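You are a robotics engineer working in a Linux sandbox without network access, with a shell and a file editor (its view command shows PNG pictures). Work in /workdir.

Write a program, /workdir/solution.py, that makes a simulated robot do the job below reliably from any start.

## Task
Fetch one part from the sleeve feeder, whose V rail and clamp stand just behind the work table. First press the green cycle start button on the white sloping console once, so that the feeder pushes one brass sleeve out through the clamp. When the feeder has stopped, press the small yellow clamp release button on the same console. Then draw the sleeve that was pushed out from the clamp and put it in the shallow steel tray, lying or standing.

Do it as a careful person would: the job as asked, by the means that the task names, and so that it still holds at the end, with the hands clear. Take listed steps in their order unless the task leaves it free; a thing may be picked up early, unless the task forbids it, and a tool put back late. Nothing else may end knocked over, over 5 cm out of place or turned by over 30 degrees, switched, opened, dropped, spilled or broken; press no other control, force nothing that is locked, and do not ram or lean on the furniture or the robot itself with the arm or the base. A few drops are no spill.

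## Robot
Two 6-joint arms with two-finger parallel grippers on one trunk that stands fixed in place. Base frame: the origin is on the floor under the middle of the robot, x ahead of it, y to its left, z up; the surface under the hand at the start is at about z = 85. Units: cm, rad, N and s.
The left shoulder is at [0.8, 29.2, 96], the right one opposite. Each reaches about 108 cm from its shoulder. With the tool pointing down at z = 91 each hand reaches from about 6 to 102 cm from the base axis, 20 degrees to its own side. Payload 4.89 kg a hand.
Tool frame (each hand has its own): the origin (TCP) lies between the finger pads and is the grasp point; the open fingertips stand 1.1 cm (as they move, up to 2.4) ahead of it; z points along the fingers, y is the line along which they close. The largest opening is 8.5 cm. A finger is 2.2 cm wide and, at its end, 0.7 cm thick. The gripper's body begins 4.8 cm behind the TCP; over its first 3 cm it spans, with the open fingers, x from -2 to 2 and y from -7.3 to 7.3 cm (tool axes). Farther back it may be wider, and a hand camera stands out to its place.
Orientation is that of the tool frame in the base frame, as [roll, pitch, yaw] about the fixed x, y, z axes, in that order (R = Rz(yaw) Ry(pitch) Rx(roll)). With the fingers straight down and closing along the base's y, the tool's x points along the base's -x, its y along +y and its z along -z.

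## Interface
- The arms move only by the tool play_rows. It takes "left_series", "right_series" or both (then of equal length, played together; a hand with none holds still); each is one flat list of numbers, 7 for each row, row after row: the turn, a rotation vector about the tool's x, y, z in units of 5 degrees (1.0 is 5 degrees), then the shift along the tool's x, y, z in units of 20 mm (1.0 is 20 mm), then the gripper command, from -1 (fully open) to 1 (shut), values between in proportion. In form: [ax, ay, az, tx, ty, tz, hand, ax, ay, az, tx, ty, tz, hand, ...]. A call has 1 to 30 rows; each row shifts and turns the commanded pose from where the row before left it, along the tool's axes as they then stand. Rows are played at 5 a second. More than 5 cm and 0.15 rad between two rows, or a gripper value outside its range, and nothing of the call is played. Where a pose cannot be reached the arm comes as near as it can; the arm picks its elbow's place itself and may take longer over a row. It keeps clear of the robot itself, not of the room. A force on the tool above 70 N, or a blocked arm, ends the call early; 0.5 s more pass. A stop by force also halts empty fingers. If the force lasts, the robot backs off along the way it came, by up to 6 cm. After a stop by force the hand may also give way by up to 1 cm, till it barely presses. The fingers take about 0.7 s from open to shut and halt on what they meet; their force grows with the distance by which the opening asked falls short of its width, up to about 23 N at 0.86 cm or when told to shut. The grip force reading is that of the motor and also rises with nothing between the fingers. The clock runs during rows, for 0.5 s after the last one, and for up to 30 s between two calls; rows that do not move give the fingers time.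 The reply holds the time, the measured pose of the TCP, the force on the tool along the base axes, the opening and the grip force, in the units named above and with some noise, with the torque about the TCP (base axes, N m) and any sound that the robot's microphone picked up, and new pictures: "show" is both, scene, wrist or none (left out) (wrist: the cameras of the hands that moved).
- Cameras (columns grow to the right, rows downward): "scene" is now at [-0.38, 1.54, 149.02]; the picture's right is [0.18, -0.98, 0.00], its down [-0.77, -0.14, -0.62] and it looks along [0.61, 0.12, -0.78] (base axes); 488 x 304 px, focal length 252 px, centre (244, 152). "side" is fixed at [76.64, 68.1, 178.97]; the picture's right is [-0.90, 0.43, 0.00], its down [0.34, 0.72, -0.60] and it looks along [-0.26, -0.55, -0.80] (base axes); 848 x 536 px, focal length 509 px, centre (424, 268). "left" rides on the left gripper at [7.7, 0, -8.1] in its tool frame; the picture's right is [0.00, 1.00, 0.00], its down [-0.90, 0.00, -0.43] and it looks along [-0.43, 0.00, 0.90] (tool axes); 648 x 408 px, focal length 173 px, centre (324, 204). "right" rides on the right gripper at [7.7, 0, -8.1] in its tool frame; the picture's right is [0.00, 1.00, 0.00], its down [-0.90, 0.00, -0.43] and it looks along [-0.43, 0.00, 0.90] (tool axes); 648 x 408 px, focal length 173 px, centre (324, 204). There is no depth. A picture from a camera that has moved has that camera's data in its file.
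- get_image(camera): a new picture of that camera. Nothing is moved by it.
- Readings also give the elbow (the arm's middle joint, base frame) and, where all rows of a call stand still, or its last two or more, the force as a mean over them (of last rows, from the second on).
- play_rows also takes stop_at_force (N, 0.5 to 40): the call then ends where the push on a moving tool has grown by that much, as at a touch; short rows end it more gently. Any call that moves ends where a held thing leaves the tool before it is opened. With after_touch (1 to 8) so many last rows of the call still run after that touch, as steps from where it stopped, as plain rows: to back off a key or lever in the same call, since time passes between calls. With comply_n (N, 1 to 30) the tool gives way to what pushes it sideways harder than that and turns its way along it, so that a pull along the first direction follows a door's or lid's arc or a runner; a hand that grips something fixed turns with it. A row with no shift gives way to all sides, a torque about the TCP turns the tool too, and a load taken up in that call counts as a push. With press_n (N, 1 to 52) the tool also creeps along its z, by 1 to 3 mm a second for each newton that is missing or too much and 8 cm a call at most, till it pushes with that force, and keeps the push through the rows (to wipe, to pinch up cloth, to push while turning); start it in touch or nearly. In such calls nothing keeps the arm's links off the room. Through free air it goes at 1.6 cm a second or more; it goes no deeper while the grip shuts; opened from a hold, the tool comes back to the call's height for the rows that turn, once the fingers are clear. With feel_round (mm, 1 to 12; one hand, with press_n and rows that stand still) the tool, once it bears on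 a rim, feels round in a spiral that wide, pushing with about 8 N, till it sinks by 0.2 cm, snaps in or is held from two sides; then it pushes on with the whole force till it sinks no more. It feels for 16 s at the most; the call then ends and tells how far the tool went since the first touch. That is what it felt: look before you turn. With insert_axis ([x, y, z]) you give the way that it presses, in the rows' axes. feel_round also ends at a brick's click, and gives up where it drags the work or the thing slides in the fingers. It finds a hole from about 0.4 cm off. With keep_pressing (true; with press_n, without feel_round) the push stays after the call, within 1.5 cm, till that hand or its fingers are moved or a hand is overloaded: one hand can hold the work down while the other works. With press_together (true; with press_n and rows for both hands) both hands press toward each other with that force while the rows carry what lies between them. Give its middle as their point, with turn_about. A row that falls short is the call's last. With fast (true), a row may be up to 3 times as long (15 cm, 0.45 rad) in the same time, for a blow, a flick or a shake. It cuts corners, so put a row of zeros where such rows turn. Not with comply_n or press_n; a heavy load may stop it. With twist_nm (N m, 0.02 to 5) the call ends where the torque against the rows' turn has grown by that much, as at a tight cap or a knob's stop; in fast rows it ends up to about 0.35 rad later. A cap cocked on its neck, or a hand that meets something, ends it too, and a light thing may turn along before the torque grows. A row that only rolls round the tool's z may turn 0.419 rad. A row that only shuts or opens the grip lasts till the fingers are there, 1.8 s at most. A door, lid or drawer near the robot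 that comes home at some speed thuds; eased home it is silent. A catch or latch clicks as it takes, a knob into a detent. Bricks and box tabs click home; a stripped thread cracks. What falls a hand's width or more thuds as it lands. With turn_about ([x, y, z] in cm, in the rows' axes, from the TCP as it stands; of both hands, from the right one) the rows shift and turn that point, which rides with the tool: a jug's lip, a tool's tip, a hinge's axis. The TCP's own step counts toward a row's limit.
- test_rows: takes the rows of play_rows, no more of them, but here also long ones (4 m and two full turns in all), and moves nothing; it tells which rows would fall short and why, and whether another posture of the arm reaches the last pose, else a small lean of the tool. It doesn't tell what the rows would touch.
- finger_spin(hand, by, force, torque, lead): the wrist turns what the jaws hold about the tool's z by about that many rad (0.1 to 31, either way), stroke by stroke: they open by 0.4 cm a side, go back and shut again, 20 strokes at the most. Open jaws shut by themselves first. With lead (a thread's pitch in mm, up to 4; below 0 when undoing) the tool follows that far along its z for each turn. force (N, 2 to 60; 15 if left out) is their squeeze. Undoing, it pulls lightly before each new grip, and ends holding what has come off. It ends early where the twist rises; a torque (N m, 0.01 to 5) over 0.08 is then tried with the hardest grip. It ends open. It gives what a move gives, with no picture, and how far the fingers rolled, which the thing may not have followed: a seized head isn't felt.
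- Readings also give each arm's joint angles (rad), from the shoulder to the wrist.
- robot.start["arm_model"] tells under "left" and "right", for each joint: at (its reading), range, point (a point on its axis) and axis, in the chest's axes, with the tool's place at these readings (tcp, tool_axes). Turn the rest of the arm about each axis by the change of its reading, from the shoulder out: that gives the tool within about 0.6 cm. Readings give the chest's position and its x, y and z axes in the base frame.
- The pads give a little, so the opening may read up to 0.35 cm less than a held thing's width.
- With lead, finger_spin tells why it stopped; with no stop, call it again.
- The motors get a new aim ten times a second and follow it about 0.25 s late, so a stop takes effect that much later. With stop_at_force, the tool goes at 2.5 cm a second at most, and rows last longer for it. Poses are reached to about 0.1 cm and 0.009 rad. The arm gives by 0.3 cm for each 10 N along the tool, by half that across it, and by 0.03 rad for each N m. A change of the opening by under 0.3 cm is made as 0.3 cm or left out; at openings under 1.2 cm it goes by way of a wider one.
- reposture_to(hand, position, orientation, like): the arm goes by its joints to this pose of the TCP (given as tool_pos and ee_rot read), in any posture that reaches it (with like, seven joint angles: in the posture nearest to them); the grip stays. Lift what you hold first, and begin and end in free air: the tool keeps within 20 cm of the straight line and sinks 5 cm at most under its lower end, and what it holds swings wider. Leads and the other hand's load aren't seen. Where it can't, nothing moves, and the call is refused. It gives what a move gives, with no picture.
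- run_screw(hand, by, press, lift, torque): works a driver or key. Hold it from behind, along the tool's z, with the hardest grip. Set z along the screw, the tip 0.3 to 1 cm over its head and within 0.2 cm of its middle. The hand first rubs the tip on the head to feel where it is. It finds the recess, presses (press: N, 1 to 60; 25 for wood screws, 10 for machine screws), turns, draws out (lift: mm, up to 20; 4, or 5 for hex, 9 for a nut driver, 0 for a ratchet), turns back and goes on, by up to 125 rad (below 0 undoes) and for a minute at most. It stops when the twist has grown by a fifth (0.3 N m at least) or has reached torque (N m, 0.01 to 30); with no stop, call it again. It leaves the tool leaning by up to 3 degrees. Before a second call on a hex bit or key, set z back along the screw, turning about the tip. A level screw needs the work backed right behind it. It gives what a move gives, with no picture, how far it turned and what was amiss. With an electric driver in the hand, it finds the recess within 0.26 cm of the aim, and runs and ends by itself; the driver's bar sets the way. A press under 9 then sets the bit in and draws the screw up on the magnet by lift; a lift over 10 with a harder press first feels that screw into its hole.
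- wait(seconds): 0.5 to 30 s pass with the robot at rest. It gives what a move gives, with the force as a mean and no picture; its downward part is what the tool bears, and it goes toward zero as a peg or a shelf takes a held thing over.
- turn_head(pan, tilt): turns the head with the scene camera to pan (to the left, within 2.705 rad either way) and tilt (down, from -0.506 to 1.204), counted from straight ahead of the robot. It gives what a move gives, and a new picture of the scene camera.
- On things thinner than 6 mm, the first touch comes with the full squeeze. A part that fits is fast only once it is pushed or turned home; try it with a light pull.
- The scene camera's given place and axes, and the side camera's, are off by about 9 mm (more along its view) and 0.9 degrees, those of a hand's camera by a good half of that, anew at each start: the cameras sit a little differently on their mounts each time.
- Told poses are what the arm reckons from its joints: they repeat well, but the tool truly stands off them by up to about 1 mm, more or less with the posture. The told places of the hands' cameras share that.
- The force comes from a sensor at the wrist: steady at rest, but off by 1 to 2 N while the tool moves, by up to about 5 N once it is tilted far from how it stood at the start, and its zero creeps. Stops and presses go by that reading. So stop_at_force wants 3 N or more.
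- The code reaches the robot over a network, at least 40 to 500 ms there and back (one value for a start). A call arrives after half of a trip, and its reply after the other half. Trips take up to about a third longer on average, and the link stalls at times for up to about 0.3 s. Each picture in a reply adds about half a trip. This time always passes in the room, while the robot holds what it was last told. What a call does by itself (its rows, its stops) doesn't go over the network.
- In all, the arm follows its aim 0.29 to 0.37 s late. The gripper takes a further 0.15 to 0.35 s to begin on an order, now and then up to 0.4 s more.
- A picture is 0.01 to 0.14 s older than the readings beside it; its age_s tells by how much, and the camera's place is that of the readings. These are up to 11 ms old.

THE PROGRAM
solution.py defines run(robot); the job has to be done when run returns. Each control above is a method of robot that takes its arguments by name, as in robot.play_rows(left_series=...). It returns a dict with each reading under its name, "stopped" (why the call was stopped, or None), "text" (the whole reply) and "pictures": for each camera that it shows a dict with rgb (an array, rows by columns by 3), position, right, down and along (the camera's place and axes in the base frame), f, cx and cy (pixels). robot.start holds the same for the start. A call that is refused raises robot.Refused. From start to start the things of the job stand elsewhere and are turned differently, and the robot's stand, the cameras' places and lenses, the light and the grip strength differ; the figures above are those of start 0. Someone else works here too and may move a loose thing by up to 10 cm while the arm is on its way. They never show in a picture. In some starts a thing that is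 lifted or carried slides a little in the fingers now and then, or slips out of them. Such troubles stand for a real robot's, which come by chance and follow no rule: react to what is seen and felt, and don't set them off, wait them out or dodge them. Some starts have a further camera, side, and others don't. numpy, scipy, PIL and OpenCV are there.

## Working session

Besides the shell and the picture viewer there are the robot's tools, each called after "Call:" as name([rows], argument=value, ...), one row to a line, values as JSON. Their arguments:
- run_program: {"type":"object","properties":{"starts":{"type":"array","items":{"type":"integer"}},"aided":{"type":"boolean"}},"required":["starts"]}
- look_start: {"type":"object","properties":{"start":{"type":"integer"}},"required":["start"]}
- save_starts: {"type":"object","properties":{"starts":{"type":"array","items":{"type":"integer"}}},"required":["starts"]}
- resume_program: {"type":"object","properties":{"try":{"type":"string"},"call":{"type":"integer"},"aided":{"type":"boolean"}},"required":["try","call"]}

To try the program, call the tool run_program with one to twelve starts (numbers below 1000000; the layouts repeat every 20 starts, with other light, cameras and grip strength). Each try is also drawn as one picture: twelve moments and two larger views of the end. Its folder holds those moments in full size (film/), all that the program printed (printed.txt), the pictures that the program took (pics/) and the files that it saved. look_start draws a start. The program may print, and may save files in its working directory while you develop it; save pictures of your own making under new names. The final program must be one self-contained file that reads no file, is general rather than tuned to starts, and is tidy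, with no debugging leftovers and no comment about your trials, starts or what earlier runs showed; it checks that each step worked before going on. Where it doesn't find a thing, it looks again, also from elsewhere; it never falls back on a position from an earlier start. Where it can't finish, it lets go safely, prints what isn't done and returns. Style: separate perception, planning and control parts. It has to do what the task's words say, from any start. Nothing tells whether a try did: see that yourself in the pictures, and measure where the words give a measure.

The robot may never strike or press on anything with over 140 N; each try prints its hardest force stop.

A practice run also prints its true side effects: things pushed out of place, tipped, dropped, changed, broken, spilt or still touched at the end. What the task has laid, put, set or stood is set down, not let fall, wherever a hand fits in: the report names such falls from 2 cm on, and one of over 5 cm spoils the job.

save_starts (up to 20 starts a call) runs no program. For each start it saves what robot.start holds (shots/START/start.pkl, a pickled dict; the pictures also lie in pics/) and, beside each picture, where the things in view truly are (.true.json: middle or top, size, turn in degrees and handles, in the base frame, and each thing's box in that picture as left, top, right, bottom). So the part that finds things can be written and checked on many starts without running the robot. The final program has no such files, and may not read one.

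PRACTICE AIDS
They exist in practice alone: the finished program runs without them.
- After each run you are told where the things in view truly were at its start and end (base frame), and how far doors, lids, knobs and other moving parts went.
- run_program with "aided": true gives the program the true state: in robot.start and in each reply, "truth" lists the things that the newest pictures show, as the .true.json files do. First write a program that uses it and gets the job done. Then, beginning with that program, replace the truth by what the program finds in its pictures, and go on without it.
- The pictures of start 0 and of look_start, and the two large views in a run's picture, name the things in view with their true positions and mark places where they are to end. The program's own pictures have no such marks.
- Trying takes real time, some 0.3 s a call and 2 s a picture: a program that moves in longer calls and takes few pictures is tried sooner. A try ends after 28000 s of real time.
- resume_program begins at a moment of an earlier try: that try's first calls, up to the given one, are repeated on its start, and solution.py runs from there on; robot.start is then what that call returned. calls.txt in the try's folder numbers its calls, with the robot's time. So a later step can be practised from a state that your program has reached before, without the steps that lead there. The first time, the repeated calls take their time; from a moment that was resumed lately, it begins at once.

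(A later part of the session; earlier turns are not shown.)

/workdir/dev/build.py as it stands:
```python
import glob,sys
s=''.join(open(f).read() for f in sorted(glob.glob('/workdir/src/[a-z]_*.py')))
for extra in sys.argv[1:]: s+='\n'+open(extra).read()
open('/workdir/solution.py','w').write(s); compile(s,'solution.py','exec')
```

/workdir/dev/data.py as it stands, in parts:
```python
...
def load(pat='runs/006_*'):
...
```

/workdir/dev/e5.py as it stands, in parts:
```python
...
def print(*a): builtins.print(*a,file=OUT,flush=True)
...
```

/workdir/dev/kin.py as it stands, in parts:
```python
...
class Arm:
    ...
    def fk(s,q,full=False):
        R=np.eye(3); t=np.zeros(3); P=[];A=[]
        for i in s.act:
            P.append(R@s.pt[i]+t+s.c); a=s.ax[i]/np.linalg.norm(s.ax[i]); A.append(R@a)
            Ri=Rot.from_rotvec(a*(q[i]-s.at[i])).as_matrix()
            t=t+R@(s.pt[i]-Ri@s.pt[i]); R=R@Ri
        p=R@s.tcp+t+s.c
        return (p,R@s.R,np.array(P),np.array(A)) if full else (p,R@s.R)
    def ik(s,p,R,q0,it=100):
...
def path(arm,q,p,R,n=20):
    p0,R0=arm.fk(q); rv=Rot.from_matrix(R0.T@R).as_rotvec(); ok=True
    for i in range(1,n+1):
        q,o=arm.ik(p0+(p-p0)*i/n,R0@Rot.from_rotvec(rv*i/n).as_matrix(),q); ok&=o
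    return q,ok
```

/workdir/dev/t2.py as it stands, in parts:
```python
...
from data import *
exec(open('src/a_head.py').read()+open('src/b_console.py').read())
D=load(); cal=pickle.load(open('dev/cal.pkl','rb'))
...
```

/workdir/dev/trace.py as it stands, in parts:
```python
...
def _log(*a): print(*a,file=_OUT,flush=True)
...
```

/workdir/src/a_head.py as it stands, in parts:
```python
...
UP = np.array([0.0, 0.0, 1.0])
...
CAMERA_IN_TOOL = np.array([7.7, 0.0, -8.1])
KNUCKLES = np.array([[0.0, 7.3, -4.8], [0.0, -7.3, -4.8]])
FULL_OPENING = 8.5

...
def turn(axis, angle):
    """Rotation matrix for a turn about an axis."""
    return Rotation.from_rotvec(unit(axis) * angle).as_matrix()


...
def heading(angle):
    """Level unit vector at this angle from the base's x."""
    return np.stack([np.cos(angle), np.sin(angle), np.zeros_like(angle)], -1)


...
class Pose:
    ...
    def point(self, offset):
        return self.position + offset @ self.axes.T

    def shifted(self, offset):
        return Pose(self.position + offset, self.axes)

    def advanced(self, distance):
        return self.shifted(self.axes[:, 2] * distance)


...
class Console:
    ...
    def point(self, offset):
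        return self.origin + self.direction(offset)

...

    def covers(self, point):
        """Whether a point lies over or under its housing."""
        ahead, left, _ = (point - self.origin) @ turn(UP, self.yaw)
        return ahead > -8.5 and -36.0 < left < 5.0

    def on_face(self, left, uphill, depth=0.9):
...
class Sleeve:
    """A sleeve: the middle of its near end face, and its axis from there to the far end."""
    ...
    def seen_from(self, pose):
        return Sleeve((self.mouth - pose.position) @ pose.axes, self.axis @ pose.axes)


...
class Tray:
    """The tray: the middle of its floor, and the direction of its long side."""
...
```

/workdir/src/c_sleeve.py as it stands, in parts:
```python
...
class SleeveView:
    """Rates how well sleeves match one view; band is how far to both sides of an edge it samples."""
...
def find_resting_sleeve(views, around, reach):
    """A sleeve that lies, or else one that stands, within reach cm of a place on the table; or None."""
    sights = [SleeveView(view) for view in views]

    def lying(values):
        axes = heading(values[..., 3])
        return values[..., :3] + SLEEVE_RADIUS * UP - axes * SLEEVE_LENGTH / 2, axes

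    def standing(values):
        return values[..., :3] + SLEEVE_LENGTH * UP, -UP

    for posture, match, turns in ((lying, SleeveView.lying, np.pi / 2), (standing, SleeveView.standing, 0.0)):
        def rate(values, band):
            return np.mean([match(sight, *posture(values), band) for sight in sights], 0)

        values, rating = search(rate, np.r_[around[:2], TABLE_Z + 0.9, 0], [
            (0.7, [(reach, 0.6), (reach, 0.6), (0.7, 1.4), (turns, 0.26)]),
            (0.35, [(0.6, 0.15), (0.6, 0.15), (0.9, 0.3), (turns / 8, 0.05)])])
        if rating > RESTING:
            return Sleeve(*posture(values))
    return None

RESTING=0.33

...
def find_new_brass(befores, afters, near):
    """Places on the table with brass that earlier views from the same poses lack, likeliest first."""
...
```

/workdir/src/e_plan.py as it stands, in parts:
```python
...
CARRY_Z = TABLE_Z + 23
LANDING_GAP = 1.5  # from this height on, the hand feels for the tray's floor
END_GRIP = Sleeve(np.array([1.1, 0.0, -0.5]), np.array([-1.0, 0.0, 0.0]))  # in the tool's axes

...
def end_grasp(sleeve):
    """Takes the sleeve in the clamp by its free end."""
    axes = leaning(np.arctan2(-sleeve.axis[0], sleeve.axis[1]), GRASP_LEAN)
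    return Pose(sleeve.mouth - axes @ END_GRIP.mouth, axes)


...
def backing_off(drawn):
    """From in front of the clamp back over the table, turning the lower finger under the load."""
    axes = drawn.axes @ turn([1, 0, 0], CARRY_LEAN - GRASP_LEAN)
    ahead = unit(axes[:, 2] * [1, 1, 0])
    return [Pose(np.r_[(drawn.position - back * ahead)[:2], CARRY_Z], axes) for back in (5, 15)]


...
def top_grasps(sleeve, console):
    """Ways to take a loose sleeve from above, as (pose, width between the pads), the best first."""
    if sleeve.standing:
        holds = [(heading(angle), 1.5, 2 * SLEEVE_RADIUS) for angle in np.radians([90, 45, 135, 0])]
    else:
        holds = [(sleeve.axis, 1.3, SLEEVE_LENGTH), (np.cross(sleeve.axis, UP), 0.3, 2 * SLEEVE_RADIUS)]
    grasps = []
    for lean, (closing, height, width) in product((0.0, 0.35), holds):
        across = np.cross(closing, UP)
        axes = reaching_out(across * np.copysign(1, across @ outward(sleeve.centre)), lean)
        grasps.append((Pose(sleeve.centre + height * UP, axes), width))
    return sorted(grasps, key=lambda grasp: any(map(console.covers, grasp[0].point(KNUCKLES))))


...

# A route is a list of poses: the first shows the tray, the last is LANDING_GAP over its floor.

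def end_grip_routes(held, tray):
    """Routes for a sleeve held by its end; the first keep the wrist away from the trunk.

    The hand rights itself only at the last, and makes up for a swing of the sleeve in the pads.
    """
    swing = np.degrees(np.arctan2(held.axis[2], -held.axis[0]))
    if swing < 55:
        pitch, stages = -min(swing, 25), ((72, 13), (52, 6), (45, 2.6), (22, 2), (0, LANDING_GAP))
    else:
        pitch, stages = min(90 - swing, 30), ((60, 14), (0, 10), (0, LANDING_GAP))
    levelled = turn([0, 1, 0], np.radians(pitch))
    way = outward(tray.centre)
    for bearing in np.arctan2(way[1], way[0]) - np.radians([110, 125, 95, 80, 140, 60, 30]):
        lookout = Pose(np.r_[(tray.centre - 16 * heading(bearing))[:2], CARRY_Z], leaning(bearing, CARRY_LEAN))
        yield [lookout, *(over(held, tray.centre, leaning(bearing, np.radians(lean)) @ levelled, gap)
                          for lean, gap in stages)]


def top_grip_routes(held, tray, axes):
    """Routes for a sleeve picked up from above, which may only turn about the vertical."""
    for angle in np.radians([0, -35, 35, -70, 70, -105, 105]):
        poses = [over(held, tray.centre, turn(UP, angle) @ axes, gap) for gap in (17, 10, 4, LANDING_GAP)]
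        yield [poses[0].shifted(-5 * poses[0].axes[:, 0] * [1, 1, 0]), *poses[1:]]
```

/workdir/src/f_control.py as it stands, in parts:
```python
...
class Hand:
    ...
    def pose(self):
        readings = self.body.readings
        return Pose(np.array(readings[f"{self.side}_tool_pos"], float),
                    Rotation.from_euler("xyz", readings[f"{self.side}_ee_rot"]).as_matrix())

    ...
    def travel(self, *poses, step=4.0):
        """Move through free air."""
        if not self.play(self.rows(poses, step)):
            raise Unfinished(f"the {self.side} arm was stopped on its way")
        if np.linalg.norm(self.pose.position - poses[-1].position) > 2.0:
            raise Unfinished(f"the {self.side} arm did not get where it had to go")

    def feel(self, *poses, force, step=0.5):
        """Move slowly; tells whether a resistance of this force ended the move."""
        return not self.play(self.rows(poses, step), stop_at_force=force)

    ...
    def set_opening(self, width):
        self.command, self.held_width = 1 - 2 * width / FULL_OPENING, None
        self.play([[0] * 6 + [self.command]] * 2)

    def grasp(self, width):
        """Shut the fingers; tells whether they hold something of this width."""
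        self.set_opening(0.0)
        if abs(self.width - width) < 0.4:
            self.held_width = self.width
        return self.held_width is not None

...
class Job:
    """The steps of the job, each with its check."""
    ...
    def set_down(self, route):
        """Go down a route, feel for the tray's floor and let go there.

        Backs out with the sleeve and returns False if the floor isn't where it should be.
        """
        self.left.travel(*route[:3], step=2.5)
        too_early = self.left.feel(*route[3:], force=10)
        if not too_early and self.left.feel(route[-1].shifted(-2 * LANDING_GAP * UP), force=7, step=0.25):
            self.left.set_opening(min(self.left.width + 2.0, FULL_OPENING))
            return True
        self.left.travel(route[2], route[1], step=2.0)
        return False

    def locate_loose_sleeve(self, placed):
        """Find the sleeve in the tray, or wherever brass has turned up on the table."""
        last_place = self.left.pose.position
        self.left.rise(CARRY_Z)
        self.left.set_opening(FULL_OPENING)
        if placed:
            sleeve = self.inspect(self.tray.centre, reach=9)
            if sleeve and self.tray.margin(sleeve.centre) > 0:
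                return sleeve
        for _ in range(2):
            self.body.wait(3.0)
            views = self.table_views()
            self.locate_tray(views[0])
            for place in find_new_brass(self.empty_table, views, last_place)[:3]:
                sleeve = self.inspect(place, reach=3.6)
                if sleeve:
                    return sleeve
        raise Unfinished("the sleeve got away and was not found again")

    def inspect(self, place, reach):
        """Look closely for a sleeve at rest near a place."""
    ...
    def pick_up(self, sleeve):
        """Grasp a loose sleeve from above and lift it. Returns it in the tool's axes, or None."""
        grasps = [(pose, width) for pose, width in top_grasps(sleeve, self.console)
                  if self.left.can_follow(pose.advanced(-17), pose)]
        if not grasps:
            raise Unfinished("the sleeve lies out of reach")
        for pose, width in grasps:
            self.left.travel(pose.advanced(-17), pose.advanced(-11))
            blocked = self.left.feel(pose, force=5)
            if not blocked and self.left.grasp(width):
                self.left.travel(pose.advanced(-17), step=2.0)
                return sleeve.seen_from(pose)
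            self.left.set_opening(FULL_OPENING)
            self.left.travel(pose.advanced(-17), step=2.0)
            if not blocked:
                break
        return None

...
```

Call:
run_program(starts=[20,31,43,45,27], aided=true)

```text
start 20: the program ran to its end; ended at 134 s after 74 calls; force stops 1, the hardest at 70 N; side effects: sanding block tipped; rail sleeve on the floor; sanding block on the floor; rail sleeve was dropped, not set down; picture: runs/015_start20/film.png
truly, at the start (base frame, cm): cycle start button middle [82.5, 3.2, 95.8], slid to -0.0 (shut 0.0, open 0.4); clamp release button middle [82.5, -12.0, 95.8], slid to -0.0 (shut 0.0, open 0.4); brass sleeve middle [93.5, 38.3, 104.8], turned -180.0 degrees; blank tray top [33.5, 27.1, 85.4], turned 91.0 degrees; gauge plunger middle [61.0, -41.0, 105.2], slid to -0.0 (shut 0.0, open 5.2)
truly, at the end (base frame, cm): cycle start button middle [82.5, 3.2, 95.8], slid to -0.0 (shut 0.0, open 0.4); clamp release button middle [82.5, -12.0, 95.8], slid to -0.0 (shut 0.0, open 0.4); brass sleeve middle [258.2, -112.6, 2.7], turned -22.0 degrees; blank tray top [33.5, 27.1, 85.4], turned 91.0 degrees; clamp pad middle [93.1, 36.1, 109.2], slid to 0.0 (shut 0.0, open 0.8); brass sleeve middle [93.5, 38.1, 104.8], turned -177.0 degrees; brass sleeve middle [93.5, 44.8, 104.8], turned 0.0 degrees; brass sleeve middle [93.5, 51.5, 104.8], turned 1.0 degrees; transfer slide middle [101.2, 53.9, 107.3], slid to 10.99 (shut 0.0, open 11.0); brass sleeve middle [93.5, 59.4, 104.8], turned 0.0 degrees; blue-ringed brass sleeve middle [75.0, 26.5, 88.2], turned -121.0 degrees; gauge plunger middle [61.0, -41.0, 105.2], slid to -0.0 (shut 0.0, open 5.2); plug gauge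 middle [81.0, 13.0, 92.4], turned -80.0 degrees; brass sleeve middle [104.6, 65.4, 106.5], turned 0.0 degrees; turned brass sleeve middle [64.4, 30.0, 88.9], turned -27.0 degrees; turned brass sleeve middle [64.4, 45.0, 88.9], turned -74.0 degrees
truly, parts that move: cycle start button slides from 0 (shut) to 4 (open) mm: -0 at the start, -0 to -0 on the way, -0 at the end; clamp release button slides from 0 (shut) to 4 (open) mm: -0 at the start, -0 to -0 on the way, -0 at the end; gauge plunger slides from 0 (shut) to 52 (open) mm: -0 at the start, -0 to -0 on the way, -0 at the end; press lever turns from 0 (shut) to 80 (open) degrees: -0 at the start, -0 to -0 on the way, -0 at the end; press ram slides from 0 (shut) to 36 (open) mm: 0 at the start, 0 to 0 on the way, 0 at the end; parts scale tare button slides from 0 (shut) to 2 (open) mm: -0 at the start, -0 to -0 on the way, -0 at the end; slide back button slides from 0 (shut) to 4 (open) mm: -0 at the start, -0 to -0 on the way, -0 at the end; clamp pad slides from 0 (shut) to 8 (open) mm: 0 at the start, 0 to 3.5 on the way, 0 at the end
The sleeve slipped out of the fingers; looking for it.
Stopped, because the left arm was stopped on its way. Not done: put it in the tray.

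start 31: the program ran to its end; ended at 277 s after 181 calls; force stops 0; side effects: rail sleeve was dropped, not set down; picture: runs/015_start31/film.png
truly, at the start (base frame, cm): cycle start button middle [92.5, 8.2, 95.8], slid to -0.0 (shut 0.0, open 0.4); clamp release button middle [92.5, -7.0, 95.8], slid to -0.0 (shut 0.0, open 0.4); brass sleeve middle [103.5, 43.3, 104.8], turned 180.0 degrees; blank tray top [43.3, 31.6, 85.4], turned -13.0 degrees; turned brass sleeve middle [67.0, 23.0, 88.3], turned 20.0 degrees; steel tray middle [43.3, 31.6, 86.1], turned -13.0 degrees; turned brass sleeve middle [74.4, 35.0, 88.9], turned -27.0 degrees; pocket tray middle [70.5, 42.5, 85.8], turned -90.0 degrees; turned brass sleeve middle [78.5, 22.0, 88.3], turned 67.0 degrees
truly, at the end (base frame, cm): cycle start button middle [92.5, 8.2, 95.8], slid to -0.0 (shut 0.0, open 0.4); clamp release button middle [92.5, -7.0, 95.8], slid to -0.0 (shut 0.0, open 0.4); brass sleeve middle [44.2, 31.6, 88.1], turned -90.0 degrees; blank tray top [43.3, 31.6, 85.4], turned -13.0 degrees; steel tray middle [43.3, 31.6, 86.1], turned -13.0 degrees; turned brass sleeve middle [67.0, 23.0, 88.3], turned 20.0 degrees; pocket tray middle [70.6, 42.4, 85.8], turned -90.0 degrees; turned brass sleeve middle [74.7, 35.1, 88.9], turned -30.0 degrees; turned brass sleeve middle [74.5, 50.0, 88.9], turned -74.0 degrees; turned brass sleeve middle [78.5, 22.0, 88.3], turned 67.0 degrees; gauge plunger middle [71.0, -36.0, 105.2], slid to -0.0 (shut 0.0, open 5.2); brass sleeve middle [67.5, 61.0, 88.3], turned 145.0 degrees; parts scale tare button middle [62.9, -1.5, 86.9], slid to -0.0 (shut 0.0, open 0.2); parts scale middle [71.5, 4.0, 85.9], turned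 -90.0 degrees; blue-ringed brass sleeve middle [85.0, 31.5, 88.2], turned -121.0 degrees
truly, parts that move: cycle start button slides from 0 (shut) to 4 (open) mm: -0 at the start, -0 to -0 on the way, -0 at the end; clamp release button slides from 0 (shut) to 4 (open) mm: -0 at the start, -0 to -0 on the way, -0 at the end; gauge plunger slides from 0 (shut) to 52 (open) mm: -0 at the start, -0 to -0 on the way, -0 at the end; parts scale tare button slides from 0 (shut) to 2 (open) mm: -0 at the start, -0 to -0 on the way, -0 at the end; slide back button slides from 0 (shut) to 4 (open) mm: -0 at the start, -0 to -0 on the way, -0 at the end; slide out button slides from 0 (shut) to 4 (open) mm: -0 at the start, -0 to -0 on the way, -0 at the end; clamp button slides from 0 (shut) to 4 (open) mm: -0 at the start, -0 to -0 on the way, -0 at the end; ram back button slides from 0 (shut) to 4 (open) mm: -0 at the start, -0 to -0 on the way, -0 at the end
The sleeve slipped out of the fingers; looking for it.
The sleeve slipped out of the fingers; looking for it.
The sleeve slipped out of the fingers; looking for it.
Stopped, because the sleeve could not be set down in the tray. Not done: put it in the tray.

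start 43: the program ran to its end; ended at 226 s after 156 calls; force stops 0; side effects: rail sleeve was dropped, not set down; picture: runs/015_start43/film.png
truly, at the start (base frame, cm): cycle start button middle [87.5, 3.2, 95.8], slid to -0.0 (shut 0.0, open 0.4); clamp release button middle [87.5, -12.0, 95.8], slid to -0.0 (shut 0.0, open 0.4); brass sleeve middle [98.5, 38.3, 104.8], turned 180.0 degrees; blank tray top [39.9, -5.6, 85.4], turned -18.0 degrees; gauge plunger middle [66.0, -41.0, 105.2], slid to -0.0 (shut 0.0, open 5.2); turned brass sleeve middle [62.0, 18.0, 88.3], turned 20.0 degrees; turned brass sleeve middle [69.4, 30.0, 88.9], turned -27.0 degrees; turned brass sleeve middle [73.5, 17.0, 88.3], turned 67.0 degrees; cleaning cloth middle [66.0, -22.0, 85.3], its own corners [[59.3, -16.1, 85.1], [59.2, -16.7, 85.3], [59.6, -16.6, 85.4], [59.9, -16.2, 85.6]], 27% lying open; parts scale tare button middle [57.9, -6.5, 86.9], slid to -0.0 (shut 0.0, open 0.2); pocket tray middle [65.5, 37.5, 85.8], turned -90.0 degrees; parts scale middle [66.5, -1.0, 85.9], turned -90.0 degrees; feeder emergency stop middle [83.3, -26.8, 95.9], slid to 0.0 (shut 0.0, open 0.8); blue-ringed brass sleeve middle [80.0, 26.5, 88.2], turned -121.0 degrees; steel tray middle [39.9, -5.6, 86.1], turned -18.0 degrees; slide back button middle [82.0, 3.2, 92.2], slid to -0.0 (shut 0.0, open 0.4)
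truly, at the end (base frame, cm): cycle start button middle [87.5, 3.2, 95.8], slid to -0.0 (shut 0.0, open 0.4); clamp release button middle [87.5, -12.0, 95.8], slid to -0.0 (shut 0.0, open 0.4); brass sleeve middle [40.1, -5.6, 88.1], turned 175.0 degrees; blank tray top [39.9, -5.6, 85.4], turned -18.0 degrees; steel tray middle [39.9, -5.6, 86.1], turned -18.0 degrees; gauge plunger middle [66.0, -41.0, 105.2], slid to -0.0 (shut 0.0, open 5.2); parts scale tare button middle [57.9, -6.5, 86.9], slid to -0.0 (shut 0.0, open 0.2); cleaning cloth middle [66.0, -22.0, 85.3], its own corners [[59.3, -16.1, 85.1], [59.2, -16.7, 85.3], [59.6, -16.6, 85.4], [59.9, -16.2, 85.6]], 27% lying open; parts scale middle [66.5, -1.0, 85.9], turned -90.0 degrees; press lever middle [75.7, -67.6, 114.8], turned to -0.0 degrees (shut 0.0, open 80.0)
truly, parts that move: cycle start button slides from 0 (shut) to 4 (open) mm: -0 at the start, -0 to -0 on the way, -0 at the end; clamp release button slides from 0 (shut) to 4 (open) mm: -0 at the start, -0 to -0 on the way, -0 at the end; gauge plunger slides from 0 (shut) to 52 (open) mm: -0 at the start, -0 to -0 on the way, -0 at the end; parts scale tare button slides from 0 (shut) to 2 (open) mm: -0 at the start, -0 to -0 on the way, -0 at the end; feeder emergency stop slides from 0 (shut) to 8 (open) mm: 0 at the start, 0 to 0 on the way, 0 at the end; slide back button slides from 0 (shut) to 4 (open) mm: -0 at the start, -0 to -0 on the way, -0 at the end; press lever turns from 0 (shut) to 80 (open) degrees: -0 at the start, -0 to -0 on the way, -0 at the end; clamp pad slides from 0 (shut) to 8 (open) mm: 0 at the start, 0 to 3.5 on the way, 0 at the end
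The sleeve slipped out of the fingers; looking for it.
The sleeve slipped out of the fingers; looking for it.
The sleeve slipped out of the fingers; looking for it.
Done: the sleeve is in the tray.

start 45: the program ran to its end; ended at 227 s after 148 calls; force stops 0; side effects: rail sleeve was dropped, not set down; picture: runs/015_start45/film.png
truly, at the start (base frame, cm): cycle start button middle [87.5, 3.2, 95.8], slid to -0.0 (shut 0.0, open 0.4); clamp release button middle [87.5, -12.0, 95.8], slid to -0.0 (shut 0.0, open 0.4); brass sleeve middle [98.5, 38.3, 104.8], turned 180.0 degrees; blank tray top [41.1, -6.5, 85.4], turned -114.0 degrees; gauge plunger middle [66.0, -41.0, 105.2], slid to -0.0 (shut 0.0, open 5.2); turned brass sleeve middle [62.0, 18.0, 88.3], turned 20.0 degrees; steel tray middle [41.1, -6.5, 86.1], turned -114.0 degrees; parts scale tare button middle [57.9, -6.5, 86.9], slid to -0.0 (shut 0.0, open 0.2); parts scale middle [66.5, -1.0, 85.9], turned -90.0 degrees; cleaning cloth middle [66.0, -22.0, 85.3], its own corners [[59.3, -16.1, 85.1], [59.2, -16.7, 85.3], [59.6, -16.6, 85.4], [59.9, -16.2, 85.6]], 27% lying open; turned brass sleeve middle [73.5, 17.0, 88.3], turned 67.0 degrees; turned brass sleeve middle [69.4, 30.0, 88.9], turned -27.0 degrees; feeder emergency stop middle [83.3, -26.8, 95.9], slid to 0.0 (shut 0.0, open 0.8)
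truly, at the end (base frame, cm): cycle start button middle [87.5, 3.2, 95.8], slid to -0.0 (shut 0.0, open 0.4); clamp release button middle [87.5, -12.0, 95.8], slid to -0.0 (shut 0.0, open 0.4); brass sleeve middle [41.3, -6.6, 88.1], turned -16.0 degrees; blank tray top [41.1, -6.5, 85.4], turned -114.0 degrees; steel tray middle [41.1, -6.5, 86.1], turned -114.0 degrees; gauge plunger middle [66.0, -41.0, 105.2], slid to -0.0 (shut 0.0, open 5.2); parts scale tare button middle [57.9, -6.4, 86.9], slid to -0.0 (shut 0.0, open 0.2); cleaning cloth middle [66.0, -22.0, 85.3], its own corners [[59.3, -16.1, 85.1], [59.2, -16.7, 85.3], [59.6, -16.6, 85.4], [59.9, -16.2, 85.6]], 27% lying open; parts scale middle [66.6, -0.9, 85.9], turned -90.0 degrees; press lever middle [75.7, -67.6, 114.8], turned to -0.0 degrees (shut 0.0, open 80.0)
truly, parts that move: cycle start button slides from 0 (shut) to 4 (open) mm: -0 at the start, -0 to -0 on the way, -0 at the end; clamp release button slides from 0 (shut) to 4 (open) mm: -0 at the start, -0 to -0 on the way, -0 at the end; gauge plunger slides from 0 (shut) to 52 (open) mm: -0 at the start, -0 to -0 on the way, -0 at the end; parts scale tare button slides from 0 (shut) to 2 (open) mm: -0 at the start, -0 to -0 on the way, -0 at the end; feeder emergency stop slides from 0 (shut) to 8 (open) mm: 0 at the start, 0 to 0 on the way, 0 at the end; slide back button slides from 0 (shut) to 4 (open) mm: -0 at the start, -0 to -0 on the way, -0 at the end; clamp pad slides from 0 (shut) to 8 (open) mm: 0 at the start, 0 to 3.5 on the way, -0 at the end; clamp button slides from 0 (shut) to 4 (open) mm: -0 at the start, -0 to -0 on the way, -0 at the end
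The sleeve slipped out of the fingers; looking for it.
The sleeve slipped out of the fingers; looking for it.
The sleeve slipped out of the fingers; looking for it.
Done: the sleeve is in the tray.

start 27: the program ran to its end; ended at 232 s after 156 calls; force stops 0; side effects: rail sleeve was dropped, not set down; picture: runs/015_start27/film.png
truly, at the start (base frame, cm): cycle start button middle [92.5, 3.2, 95.8], slid to -0.0 (shut 0.0, open 0.4); clamp release button middle [92.5, -12.0, 95.8], slid to -0.0 (shut 0.0, open 0.4); brass sleeve middle [103.5, 38.3, 104.8], turned 180.0 degrees; blank tray top [44.2, 2.1, 85.4], turned -44.0 degrees; steel tray middle [44.2, 2.1, 86.1], turned -44.0 degrees; turned brass sleeve middle [67.0, 18.0, 88.3], turned 20.0 degrees; gauge plunger middle [71.0, -41.0, 105.2], slid to -0.0 (shut 0.0, open 5.2); parts scale tare button middle [62.9, -6.5, 86.9], slid to -0.0 (shut 0.0, open 0.2)
truly, at the end (base frame, cm): cycle start button middle [92.5, 3.2, 95.8], slid to -0.0 (shut 0.0, open 0.4); clamp release button middle [92.5, -12.0, 95.8], slid to -0.0 (shut 0.0, open 0.4); brass sleeve middle [44.0, 2.0, 88.1], turned 4.0 degrees; blank tray top [44.2, 2.1, 85.4], turned -44.0 degrees; steel tray middle [44.2, 2.1, 86.1], turned -44.0 degrees; parts scale tare button middle [62.9, -6.5, 86.9], slid to -0.0 (shut 0.0, open 0.2); gauge plunger middle [71.0, -41.0, 105.2], slid to -0.0 (shut 0.0, open 5.2); parts scale middle [71.5, -1.0, 85.9], turned -90.0 degrees; cleaning cloth middle [71.0, -22.0, 85.3], its own corners [[64.3, -16.1, 85.1], [64.2, -16.7, 85.3], [64.6, -16.6, 85.4], [64.9, -16.2, 85.6]], 27% lying open; turned brass sleeve middle [67.0, 18.1, 88.3], turned 20.0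 degrees
truly, parts that move: cycle start button slides from 0 (shut) to 4 (open) mm: -0 at the start, -0 to -0 on the way, -0 at the end; clamp release button slides from 0 (shut) to 4 (open) mm: -0 at the start, -0 to -0 on the way, -0 at the end; gauge plunger slides from 0 (shut) to 52 (open) mm: -0 at the start, -0 to -0 on the way, -0 at the end; parts scale tare button slides from 0 (shut) to 2 (open) mm: -0 at the start, -0 to -0 on the way, -0 at the end; slide back button slides from 0 (shut) to 4 (open) mm: -0 at the start, -0 to -0 on the way, -0 at the end; clamp pad slides from 0 (shut) to 8 (open) mm: 0 at the start, 0 to 3.5 on the way, 0 at the end; slide out button slides from 0 (shut) to 4 (open) mm: -0 at the start, -0 to -0 on the way, -0 at the end; clamp button slides from 0 (shut) to 4 (open) mm: -0 at the start, -0 to -0 on the way, -0 at the end
The sleeve slipped out of the fingers; looking for it.
The sleeve slipped out of the fingers; looking for it.
The sleeve slipped out of the fingers; looking for it.
Done: the sleeve is in the tray.
```

```bash
cd /workdir; for s in 20 31; do echo == $s; sed -n '/DROP/,$p' runs/015_start$s/out.txt | grep -v "set_opening" | awk -v s=$s '!(s==31 && /travel play_rows/ && !/stopped/)' | cut -c1-190; done; python dev/r3.py 'runs/015_*'; python dev/r1.py 'runs/015_*'
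```

```text
== 20
DROP at [ 68.41  30.93 108.04]
107.6 _c3 play_rows left [63.99, 33.07, 108.93] F [-0.7, -1.5, 0.8] w 8.51 0.2  ['heard: thud, thud']
112.8 locate_loose_sleeve wait left [64.0, 33.07, 108.91] F [-0.7, -1.5, 0.9] w 8.51 0.0  
114.1 travel play_rows right [42.01, -41.96, 130.04] F [0.0, 0.3, -1.6] w 8.51 0.1  
117.9 travel play_rows left [49.9, 15.07, 125.96] F [0.0, 0.1, 0.3] w 8.51 0.1  
120.5 travel play_rows left [66.07, 17.94, 125.99] F [-0.1, -0.6, 0.8] w 8.51 0.0  
    find_tray Tray(centre=([33.6, 27. , 85.4]), yaw=np.float64(1.5807963267948983)) rating 0.97
    find_new_brass [([95., 38., 85.]), ([71.5, 17. , 85. ])] 
    TRUE [([258.2, -112.6, 2.7], -22.0, 90)]
126.1 travel play_rows left [89.67, 49.35, 108.88] F [-0.8, -0.8, 0.7] w 8.51 0.0  
129.1 travel play_rows left [88.97, 36.96, 109.49] F [-11.3, 3.8, 15.2] w 8.08 0.1 stopped in row 6 (left hand): the force on the tool passed its limit at 70 N (the readings are from after t
133.4 feel play_rows left [88.24, 36.86, 110.91] F [-7.5, -3.5, 9.6] w 8.64 2.7 stopped in row 2 (left hand): the force on the tool changed by as much as was asked; the commanded pose now li
== 31
DROP at [ 61.61  32.44 107.83]
94.7 _c3 play_rows left [58.2, 35.87, 108.69] F [-1.1, 0.9, -1.1] w 8.51 0.0  
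99.5 locate_loose_sleeve wait left [58.19, 35.86, 108.7] F [-0.9, 0.7, -0.5] w 8.51 0.1  
    find_tray Tray(centre=([43.3, 31.5, 85.4]), yaw=np.float64(-0.2317993877991487)) rating 0.97
    find_new_brass [([86.5, 51. , 85. ])] 
    TRUE [([83.5, 47.0, 88.3], 149.0, 0)]
    find_resting_sleeve Sleeve(mouth=([83.5, 47.1, 91.9]), axis=([-0., -0., -1.])) rating 0.77
    centre [83.5  47.1  88.55] TRUE [([83.5, 47.0, 88.3], 149.0, 0)]
123.6 feel play_rows left [83.55, 47.09, 90.11] F [-0.3, 0.2, 0.1] w 8.51 0.0  
131.6 _c3 play_rows left [81.66, 34.49, 103.88] F [-1.0, 0.8, -5.9] w 5.45 35.4  
DROP at [ 81.66  34.49 103.88]
139.6 locate_loose_sleeve wait left [81.67, 34.47, 107.94] F [-1.2, 0.7, -0.8] w 8.51 0.1  
    find_tray Tray(centre=([43.3, 31.5, 85.4]), yaw=np.float64(-0.24179938779914867)) rating 0.97
    find_new_brass [([85.5, 60.5, 85. ]), ([82.5, 42. , 85. ])] 
    TRUE [([84.4, 59.1, 88.3], -179.0, 0)]
    find_resting_sleeve Sleeve(mouth=([84.45, 59.15, 91.9 ]), axis=([-0., -0., -1.])) rating 0.67
    centre [84.45 59.15 88.55] TRUE [([84.4, 59.1, 88.3], -179.0, 0)]
164.5 feel play_rows left [84.5, 59.06, 90.06] F [-0.2, 0.5, 0.4] w 8.49 0.1  
172.5 _c3 play_rows left [72.34, 34.24, 104.12] F [-0.7, 0.7, -6.1] w 5.31 35.7  
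DROP at [ 72.34  34.24 104.12]
180.3 locate_loose_sleeve wait left [72.34, 34.23, 108.03] F [-0.9, 0.7, -0.7] w 8.51 0.1  
    find_tray Tray(centre=([43.3, 31.5, 85.4]), yaw=np.float64(-0.23179938779914866)) rating 0.97
    find_new_brass [([72.5, 29.5, 85. ]), ([82.5, 45.5, 85. ]), ([93. , 50.5, 85. ])] 
    TRUE [([70.7, 28.9, 89.3], 133.0, 46)]
    find_resting_sleeve Sleeve(mouth=([70.31, 25.72, 89.25]), axis=([0.12, 0.99, 0.  ])) rating 0.38
    centre [70.7  29.05 89.25] TRUE [([70.7, 28.9, 89.3], 133.0, 46)]
199.8 feel play_rows left [70.71, 29.03, 93.3] F [-0.4, 0.3, 0.6] w 8.51 0.7 stopped in row 19 (left hand): the force on the tool changed by as much as was asked; the commanded pose now lies
212.4 feel play_rows left [70.7, 29.04, 89.53] F [0.0, 0.1, 0.7] w 8.51 0.0  
    find_tray Tray(centre=([43.4, 31.6, 85.4]), yaw=np.float64(-0.2317993877991487)) rating 0.81
226.1 feel play_rows left [43.44, 31.52, 90.25] F [-0.3, 0.1, -5.4] w 5.31 33.6 stopped in row 6 (left hand): the force on the tool changed by as much as was asked; the commanded pose now li
227.2 play wait left [43.45, 31.53, 90.27] F [-0.2, -0.1, -5.2] w 5.31 33.8  
    find_tray Tray(centre=([43.4, 31.6, 85.4]), yaw=np.float64(-0.2317993877991487)) rating 0.81
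235.9 feel play_rows left [43.43, 31.55, 90.23] F [-0.5, 0.2, -5.0] w 5.31 34.1 stopped in row 6 (left hand): the force on the tool changed by as much as was asked; the commanded pose now li
237.0 play wait left [43.43, 31.56, 90.25] F [-0.3, 0.2, -5.4] w 5.31 34.4  
    find_tray Tray(centre=([43.4, 31.6, 85.4]), yaw=np.float64(-0.2317993877991487)) rating 0.81
246.0 feel play_rows left [43.42, 31.55, 90.22] F [-0.7, 0.0, -5.4] w 5.31 33.8 stopped in row 6 (left hand): the force on the tool changed by as much as was asked; the commanded pose now li
247.2 play wait left [43.42, 31.55, 90.25] F [-0.7, 0.0, -5.7] w 5.31 34.0  
    find_tray Tray(centre=([43.4, 31.6, 85.4]), yaw=np.float64(-0.24179938779914867)) rating 0.90
256.1 feel play_rows left [43.42, 31.6, 90.58] F [-0.5, 0.2, -5.4] w 5.31 34.3 stopped in row 6 (left hand): the force on the tool changed by as much as was asked; the commanded pose now lie
257.3 play wait left [43.42, 31.59, 90.59] F [-0.5, 0.2, -5.4] w 5.31 33.8  
263.6 let_go play_rows left [43.45, 31.65, 100.97] F [-0.7, 0.7, -6.1] w 5.31 34.2  
268.8 feel play_rows left [43.36, 31.64, 90.73] F [-0.5, 0.5, -5.6] w 5.31 34.4 stopped in row 23 (left hand): the force on the tool changed by as much as was asked; the commanded pose now l
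269.9 play wait left [43.37, 31.63, 90.78] F [-0.3, 0.6, -5.7] w 5.31 33.3  
276.6 feel play_rows left [43.38, 31.56, 100.77] F [-0.7, 0.4, -0.7] w 8.51 0.1  
015_27:1   lying r4 lie 0.55 [-0.05 -0.15 -0.15]  stand 0.21 [-1.1   0.6   1.95]  tilt 90 off [-0.8 -0.6] 1.7s
015_27:3   lying r4 lie 0.56 [ 0.1  -0.1  -0.15]  stand 0.16 [1.   1.25 1.45]  tilt 90 off [ 1.6 -1.9] 1.5s
015_27:5   lying r4 lie 0.63 [ 0.1   0.   -0.15]  stand 0.64 [5.5  2.25 0.25]  tilt 90 off [2.5 2.4] 1.3s
015_27:6   lying r9 lie 0.44 [ 0.1   0.   -0.25]  stand 0.20 [-8.3   8.4   2.15]  tilt 90 off [0.1 0. ] 3.5s
015_31:5   lying r4 lie 0.38 [ 0.    0.15 -0.05]  stand 0.34 [-0.9  -1.95 -0.75]  tilt 46 off [1.8 0.6] 1.4s
015_43:3   lying r4 lie 0.56 [ 0.05 -0.15  0.05]  stand 0.14 [-2.05  2.25 -0.95]  tilt 90 off [-0.4 -0.3] 1.5s
015_43:5   lying r4 lie 0.47 [0.15 0.05 0.15]  stand 0.13 [ 1.05 -1.15  3.15]  tilt 90 off [ 2.4 -2.5] 1.2s
015_43:6   lying r9 lie 0.42 [-0.   -0.15  0.05]  stand 0.12 [-9.45  9.15  1.05]  tilt 90 off [-0.3  0. ] 2.2s
015_45:1   lying r4 lie 0.66 [-0.05 -0.    0.45]  stand 0.14 [1.   0.9  0.85]  tilt 90 off [0.1 0.3] 1.4s
015_45:3   lying r4 lie 0.68 [-0.05  0.1   0.15]  stand 0.14 [-0.5  -1.7   1.15]  tilt 90 off [-0.8 -0.2] 1.1s
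015_45:5   lying r4 lie 0.61 [-0.1   0.05  0.35]  stand 0.21 [ 0.95  2.15 -1.85]  tilt 89 off [ 0.8 -1. ] 1.2s
015_45:6   lying r9 lie 0.56 [-0.05  0.1   0.35]  stand 0.17 [ 0.4  -0.65  0.15]  tilt 90 off [-0.2  0.1] 1.3s
015_31:1   none  r4 lie 0.27 [-0.45  1.    1.55]  stand 0.77 [0.   0.1  0.25]  tilt 0 off [3. 4.] 1.3s
015_31:3   stand r4 lie 0.29 [ 1.4   0.5  -0.45]  stand 0.67 [0.05 0.05 0.25]  tilt 0 off [1.1 1.4] 1.4s
015_43:1   stand r4 lie 0.22 [ 1.15 -0.35 -1.15]  stand 0.74 [ 0.1  -0.05 -0.45]  tilt 0 off [ 1.  -0.5] 1.3s
```

View /workdir/runs/015_start20/film.png

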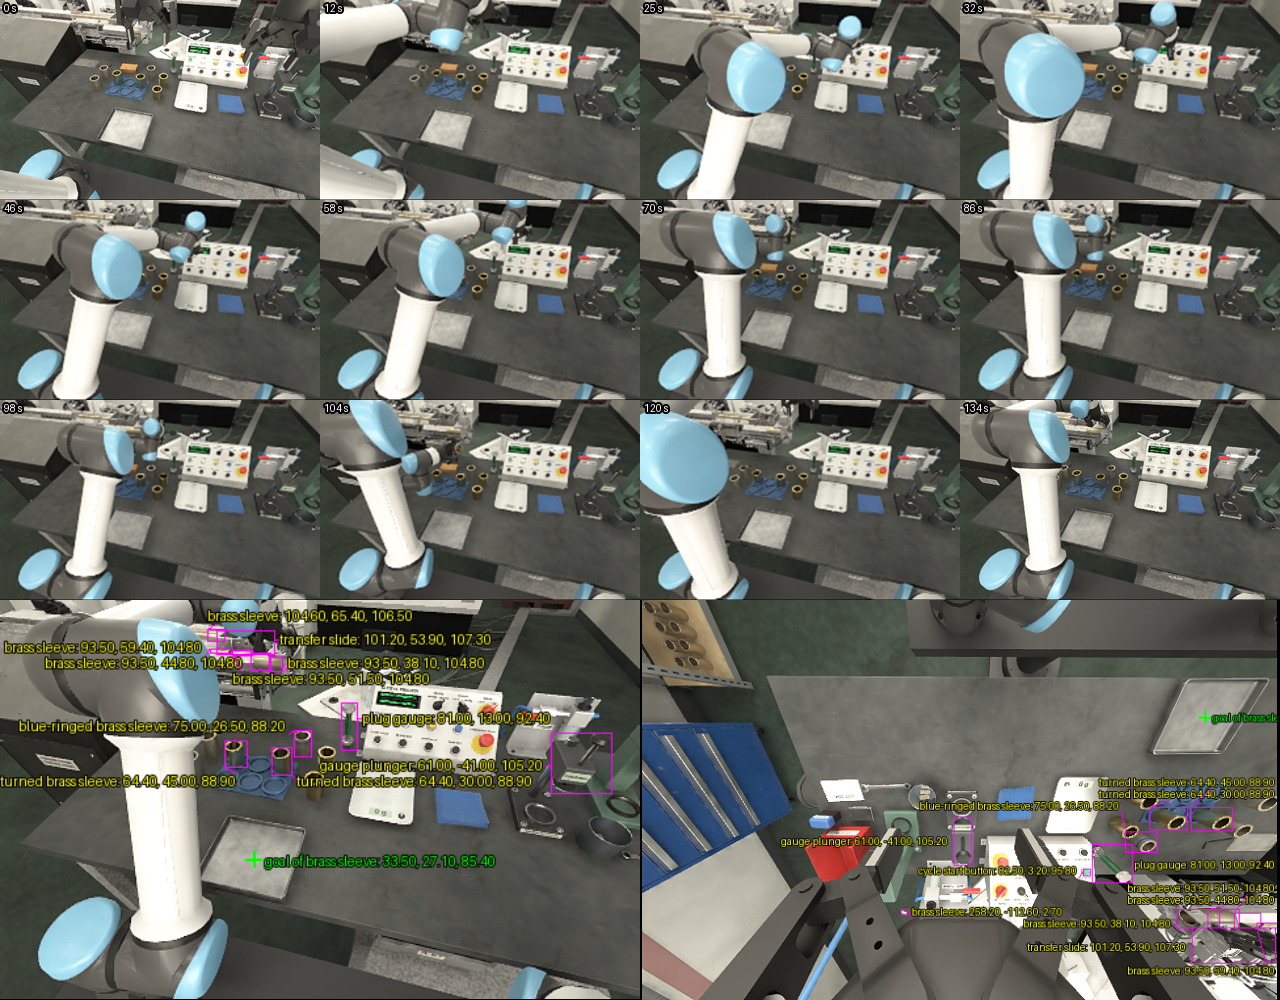

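```bash
cd /workdir; python - <<'E'
def sub(p,*pairs):
    s=open(p).read()
    for a,b in pairs:
        assert a in s,(p,a); s=s.replace(a,b)
    open(p,'w').write(s)
sub('src/a_head.py',
('''KNUCKLES = np.array([[0.0, 7.3, -4.8], [0.0, -7.3, -4.8]])
''','''HAND_CORNERS = np.array([[0.0, 7.3, -4.8], [0.0, -7.3, -4.8], [-7.0, 0.0, -9.0]])
'''),
('''    def covers(self, point):
        """Whether a point lies over or under its housing."""
        ahead, left, _ = (point - self.origin) @ turn(UP, self.yaw)
        return ahead > -8.5 and -36.0 < left < 5.0
''','''    def off_limits(self, point):
        """Whether a point lies over its housing, or beyond the table where the feeder stands."""
        ahead, left, _ = (point - self.origin) @ turn(UP, self.yaw)
        return bool(ahead > (-7.5 if -36.0 < left < 4.0 else 4.0))
'''))
sub('src/e_plan.py',
("key=lambda grasp: any(map(console.covers, grasp[0].point(KNUCKLES))))","key=lambda grasp: sum(map(console.off_limits, grasp[0].point(HAND_CORNERS))))"),
("LANDING_GAP = 1.5  # from this height on, the hand feels for the tray's floor\n",""),
("# A route is a list of poses: the first shows the tray, the last is LANDING_GAP over its floor.","# A route is a list of poses. The first shows the tray; its floor is met between the last two."),
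("(22, 2), (0, LANDING_GAP))","(22, 2))"),("((60, 14), (0, 10), (0, LANDING_GAP))","((60, 14), (0, 10))"),
("for lean, gap in stages)]","for lean, gap in (*stages, (0, 1.5), (0, -1.5)))]"),
("(17, 10, 4, LANDING_GAP)","(17, 10, 6, 4, -1.5)"))
sub('src/f_control.py',
('''        too_early = self.left.feel(*route[3:], force=10)
        if not too_early and self.left.feel(route[-1].shifted(-2 * LANDING_GAP * UP), force=7, step=0.25):
''','''        too_early = self.left.feel(*route[3:-1], force=10)
        if not too_early and self.left.feel(route[-1], force=7, step=0.25):
'''),
('''            for place in find_new_brass(self.empty_table, views, last_place)[:3]:
                sleeve = self.inspect(place, reach=3.6)
''','''            places = find_new_brass(self.empty_table, views, last_place)
            for place in [place for place in places if not self.console.off_limits(place)][:3]:
                sleeve = self.inspect(place, reach=3.6)
'''),
('''            self.left.travel(pose.advanced(-17), pose.advanced(-11))
            blocked = self.left.feel(pose, force=5)
            if not blocked and self.left.grasp(width):
                self.left.travel(pose.advanced(-17), step=2.0)
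                return sleeve.seen_from(pose)
            self.left.set_opening(FULL_OPENING)
            self.left.travel(pose.advanced(-17), step=2.0)
''','''            blocked = self.left.feel(pose.advanced(-17), force=12) or self.left.feel(pose, force=5)
            if not blocked and self.left.grasp(width):
                self.left.travel(pose.advanced(-17), step=2.0)
                return sleeve.seen_from(pose)
            self.left.set_opening(FULL_OPENING)
            self.left.travel(self.left.pose.advanced(self.left.pose.position[2] - CARRY_Z), step=2.0)
'''))
sub('src/c_sleeve.py',
('''    for posture, match, turns in ((lying, SleeveView.lying, np.pi / 2), (standing, SleeveView.standing, 0.0)):
''','''    for posture, match, turns, enough in ((lying, SleeveView.lying, np.pi / 2, 0.35),
                                          (standing, SleeveView.standing, 0.0, 0.48)):
'''),("if rating > RESTING:","if rating > enough*RESTING:"),("RESTING=0.33","RESTING=1"))
E
cat > dev/k3.py <<'E'
import sys,pickle,numpy as np,json,glob
sys.path.insert(0,'dev'); sys.path.insert(0,'.')
from kin import Arm,path,Rot
import os; os.system('python dev/build.py'); import solution as S
np.set_printoptions(precision=1,suppress=True,linewidth=200)
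def boxd(p,lo,hi): return np.linalg.norm(np.maximum(np.maximum(np.array(lo)-p,p-np.array(hi)),0))
OB={'gauge':([-3.8,7.5,85],[0.8,12.1,100]),'sleeves':([-28.5,11,85],[-4.5,56,92.3]),'clamp':([5.5,27.5,95],[17,70,117]),'consF':([-8.5,-36,85],[0,5,97.5]),'consR':([0,-36,85],[10,5,104]),'plunger':([-27,-50,85],[-12,-38,113]),'table':([-70,-90,80],[5,90,87.2])}
for n in range(20):
    st=pickle.load(open(f'shots/{n}/start.pkl','rb')); arm=Arm(st,'left'); T={}
    for f in glob.glob(f'shots/{n}/pics/*.true.json'):
        for t in json.load(open(f))['things']: T[t['name']]=t
    g=np.array(T['cycle start button']['centre']); tray=S.Tray(np.array(T['blank tray']['top']),0)
    sl=S.Sleeve(g+[11,24.85,9],np.array([0,1.,0])); G=S.end_grasp(sl).shifted([0,-6,0])
    q0,ok=path(arm,np.array(st['left_joint angles']),G.position,G.axes)
    for bi,route in enumerate(S.end_grip_routes(S.END_GRIP,tray)):
        q=q0.copy(); good=True; best={}
        for k,P in enumerate(S.backing_off(G)+route):
            p0,R0=arm.fk(q); rv=Rot.from_matrix(R0.T@P.axes).as_rotvec(); N=50 if k==2 else 8
            for i in range(1,N+1):
                q,o=arm.ik(p0+(P.position-p0)*i/N,R0@Rot.from_rotvec(rv*i/N).as_matrix(),q); good&=o
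                p,R,J,A=arm.fk(q,True); W=p-24.2*R[:,2]; w1=W-10*A[4]*np.sign(np.dot(W-J[3],A[4]))
                d5=(W-w1)/10
                parts={'w2':(W,4.2),'w2cap':(W-2*R[:,2],4.2),'w1':(w1-2*d5,4.2),'fa':(J[3],5),'cam':(p+R@[7.7,0,-8.1],3),'box':(p+R@[-5,0,-10.5],3)}
                if k<4: parts.update({'kn':(p+R@[0,6,-6.3],2),'kn2':(p+R@[0,-6,-6.3],2)})
                for a,(c,r) in parts.items():
                    for b,(lo,hi) in OB.items():
                        if b=='clamp' and k==0: continue
                        d=boxd(c-[g[0],g[1],0],lo,hi)-r
                        if d<best.get(b,(99,))[0]: best[b]=(d,a,k)
        if good: print(n,bi,' '.join('%s %.1f(%s%d)'%(b,*v) for b,v in best.items() if v[0]<8)); break
E
python dev/k3.py
```

```text
0 0 gauge 6.0(cam0) sleeves 3.9(w11) consR 5.7(cam0) table 4.0(cam8) clamp 7.3(kn21)
1 0 gauge 6.0(cam0) sleeves 3.9(w10) consR 5.7(cam0) table 4.0(cam8) clamp 7.3(kn21)
2 3 gauge 6.0(cam0) sleeves 3.9(w10) consR 5.7(cam0) table 4.0(cam8) clamp 7.3(kn21)
3 2 gauge 6.0(cam0) sleeves 3.9(w10) consR 5.7(cam0) table 4.0(cam8) clamp 7.3(kn21)
4 0 gauge 6.0(cam0) sleeves 3.9(w10) consR 5.7(cam0) table 4.0(cam8) clamp 7.3(kn21)
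5 2 gauge 6.0(cam0) sleeves 3.9(w10) consR 5.7(cam0) table 4.0(cam8) clamp 7.3(kn21)
6 0 gauge 6.0(cam0) sleeves 3.9(w10) consR 5.7(cam0) table 4.0(cam8) clamp 7.3(kn21)
7 0 gauge 6.0(cam0) sleeves 3.9(w10) consR 5.7(cam0) table 4.0(cam8) clamp 7.3(kn21)
8 0 gauge 6.0(cam0) sleeves 3.9(w10) consR 5.7(cam0) table 4.0(cam8) clamp 7.3(kn21)
9 0 gauge 6.0(cam0) sleeves 3.9(w11) consR 5.7(cam0) table 4.0(cam8) clamp 7.3(kn21)
10 0 gauge 6.0(cam0) sleeves 3.9(w11) consR 5.7(cam0) table 4.0(cam8) clamp 7.3(kn21)
11 0 gauge 6.0(cam0) sleeves 3.9(w11) consR 5.7(cam0) table 4.0(cam8) clamp 7.3(kn21)
12 0 gauge 6.0(cam0) sleeves 3.9(w10) consR 5.7(cam0) table 4.0(cam8) clamp 7.3(kn21)
13 0 gauge 6.0(cam0) sleeves 3.9(w10) consR 5.7(cam0) table 4.0(cam8) clamp 7.3(kn21)
14 0 gauge 6.0(cam0) sleeves 3.9(w10) consR 5.7(cam0) table 4.0(cam8) clamp 7.3(kn21)
15 0 gauge 6.0(cam0) sleeves 3.9(w10) consR 5.7(cam0) table 4.0(cam8) clamp 7.3(kn21)
16 0 gauge 6.0(cam0) sleeves 3.9(w11) consR 5.7(cam0) table 4.0(cam8) clamp 7.3(kn21)
17 0 gauge 6.0(cam0) sleeves 3.9(w10) consR 5.7(cam0) table 4.0(cam8) clamp 7.3(kn21)
18 0 gauge 6.0(cam0) sleeves 3.9(w10) consR 5.7(cam0) table 4.0(cam8) clamp 7.3(kn21)
19 0 gauge 6.0(cam0) sleeves 3.9(w10) consR 5.7(cam0) table 4.0(cam8) clamp 7.3(kn21)
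```

```bash
cd /workdir; cat >> dev/x_drop.py <<'E'
_rc=Job.release_clamp
def _rc2(self):
    _rc(self); a=self.left.mount[1]*1e4; self.tray=Tray(self.tray.centre+10*heading(np.float64(a)),self.tray.yaw); _log('FALSE TRAY',self.tray)
Job.release_clamp=_rc2
E
cp dev/x_drop.py dev/x_drop0.py; sed -i 's/^DROPS=3/DROPS=0/' dev/x_drop0.py;  sed -i 's/^DROPS=3/DROPS=2/' dev/x_drop.py; python dev/build.py dev/trace.py dev/x_drop0.py
```

```text
(no output)
```

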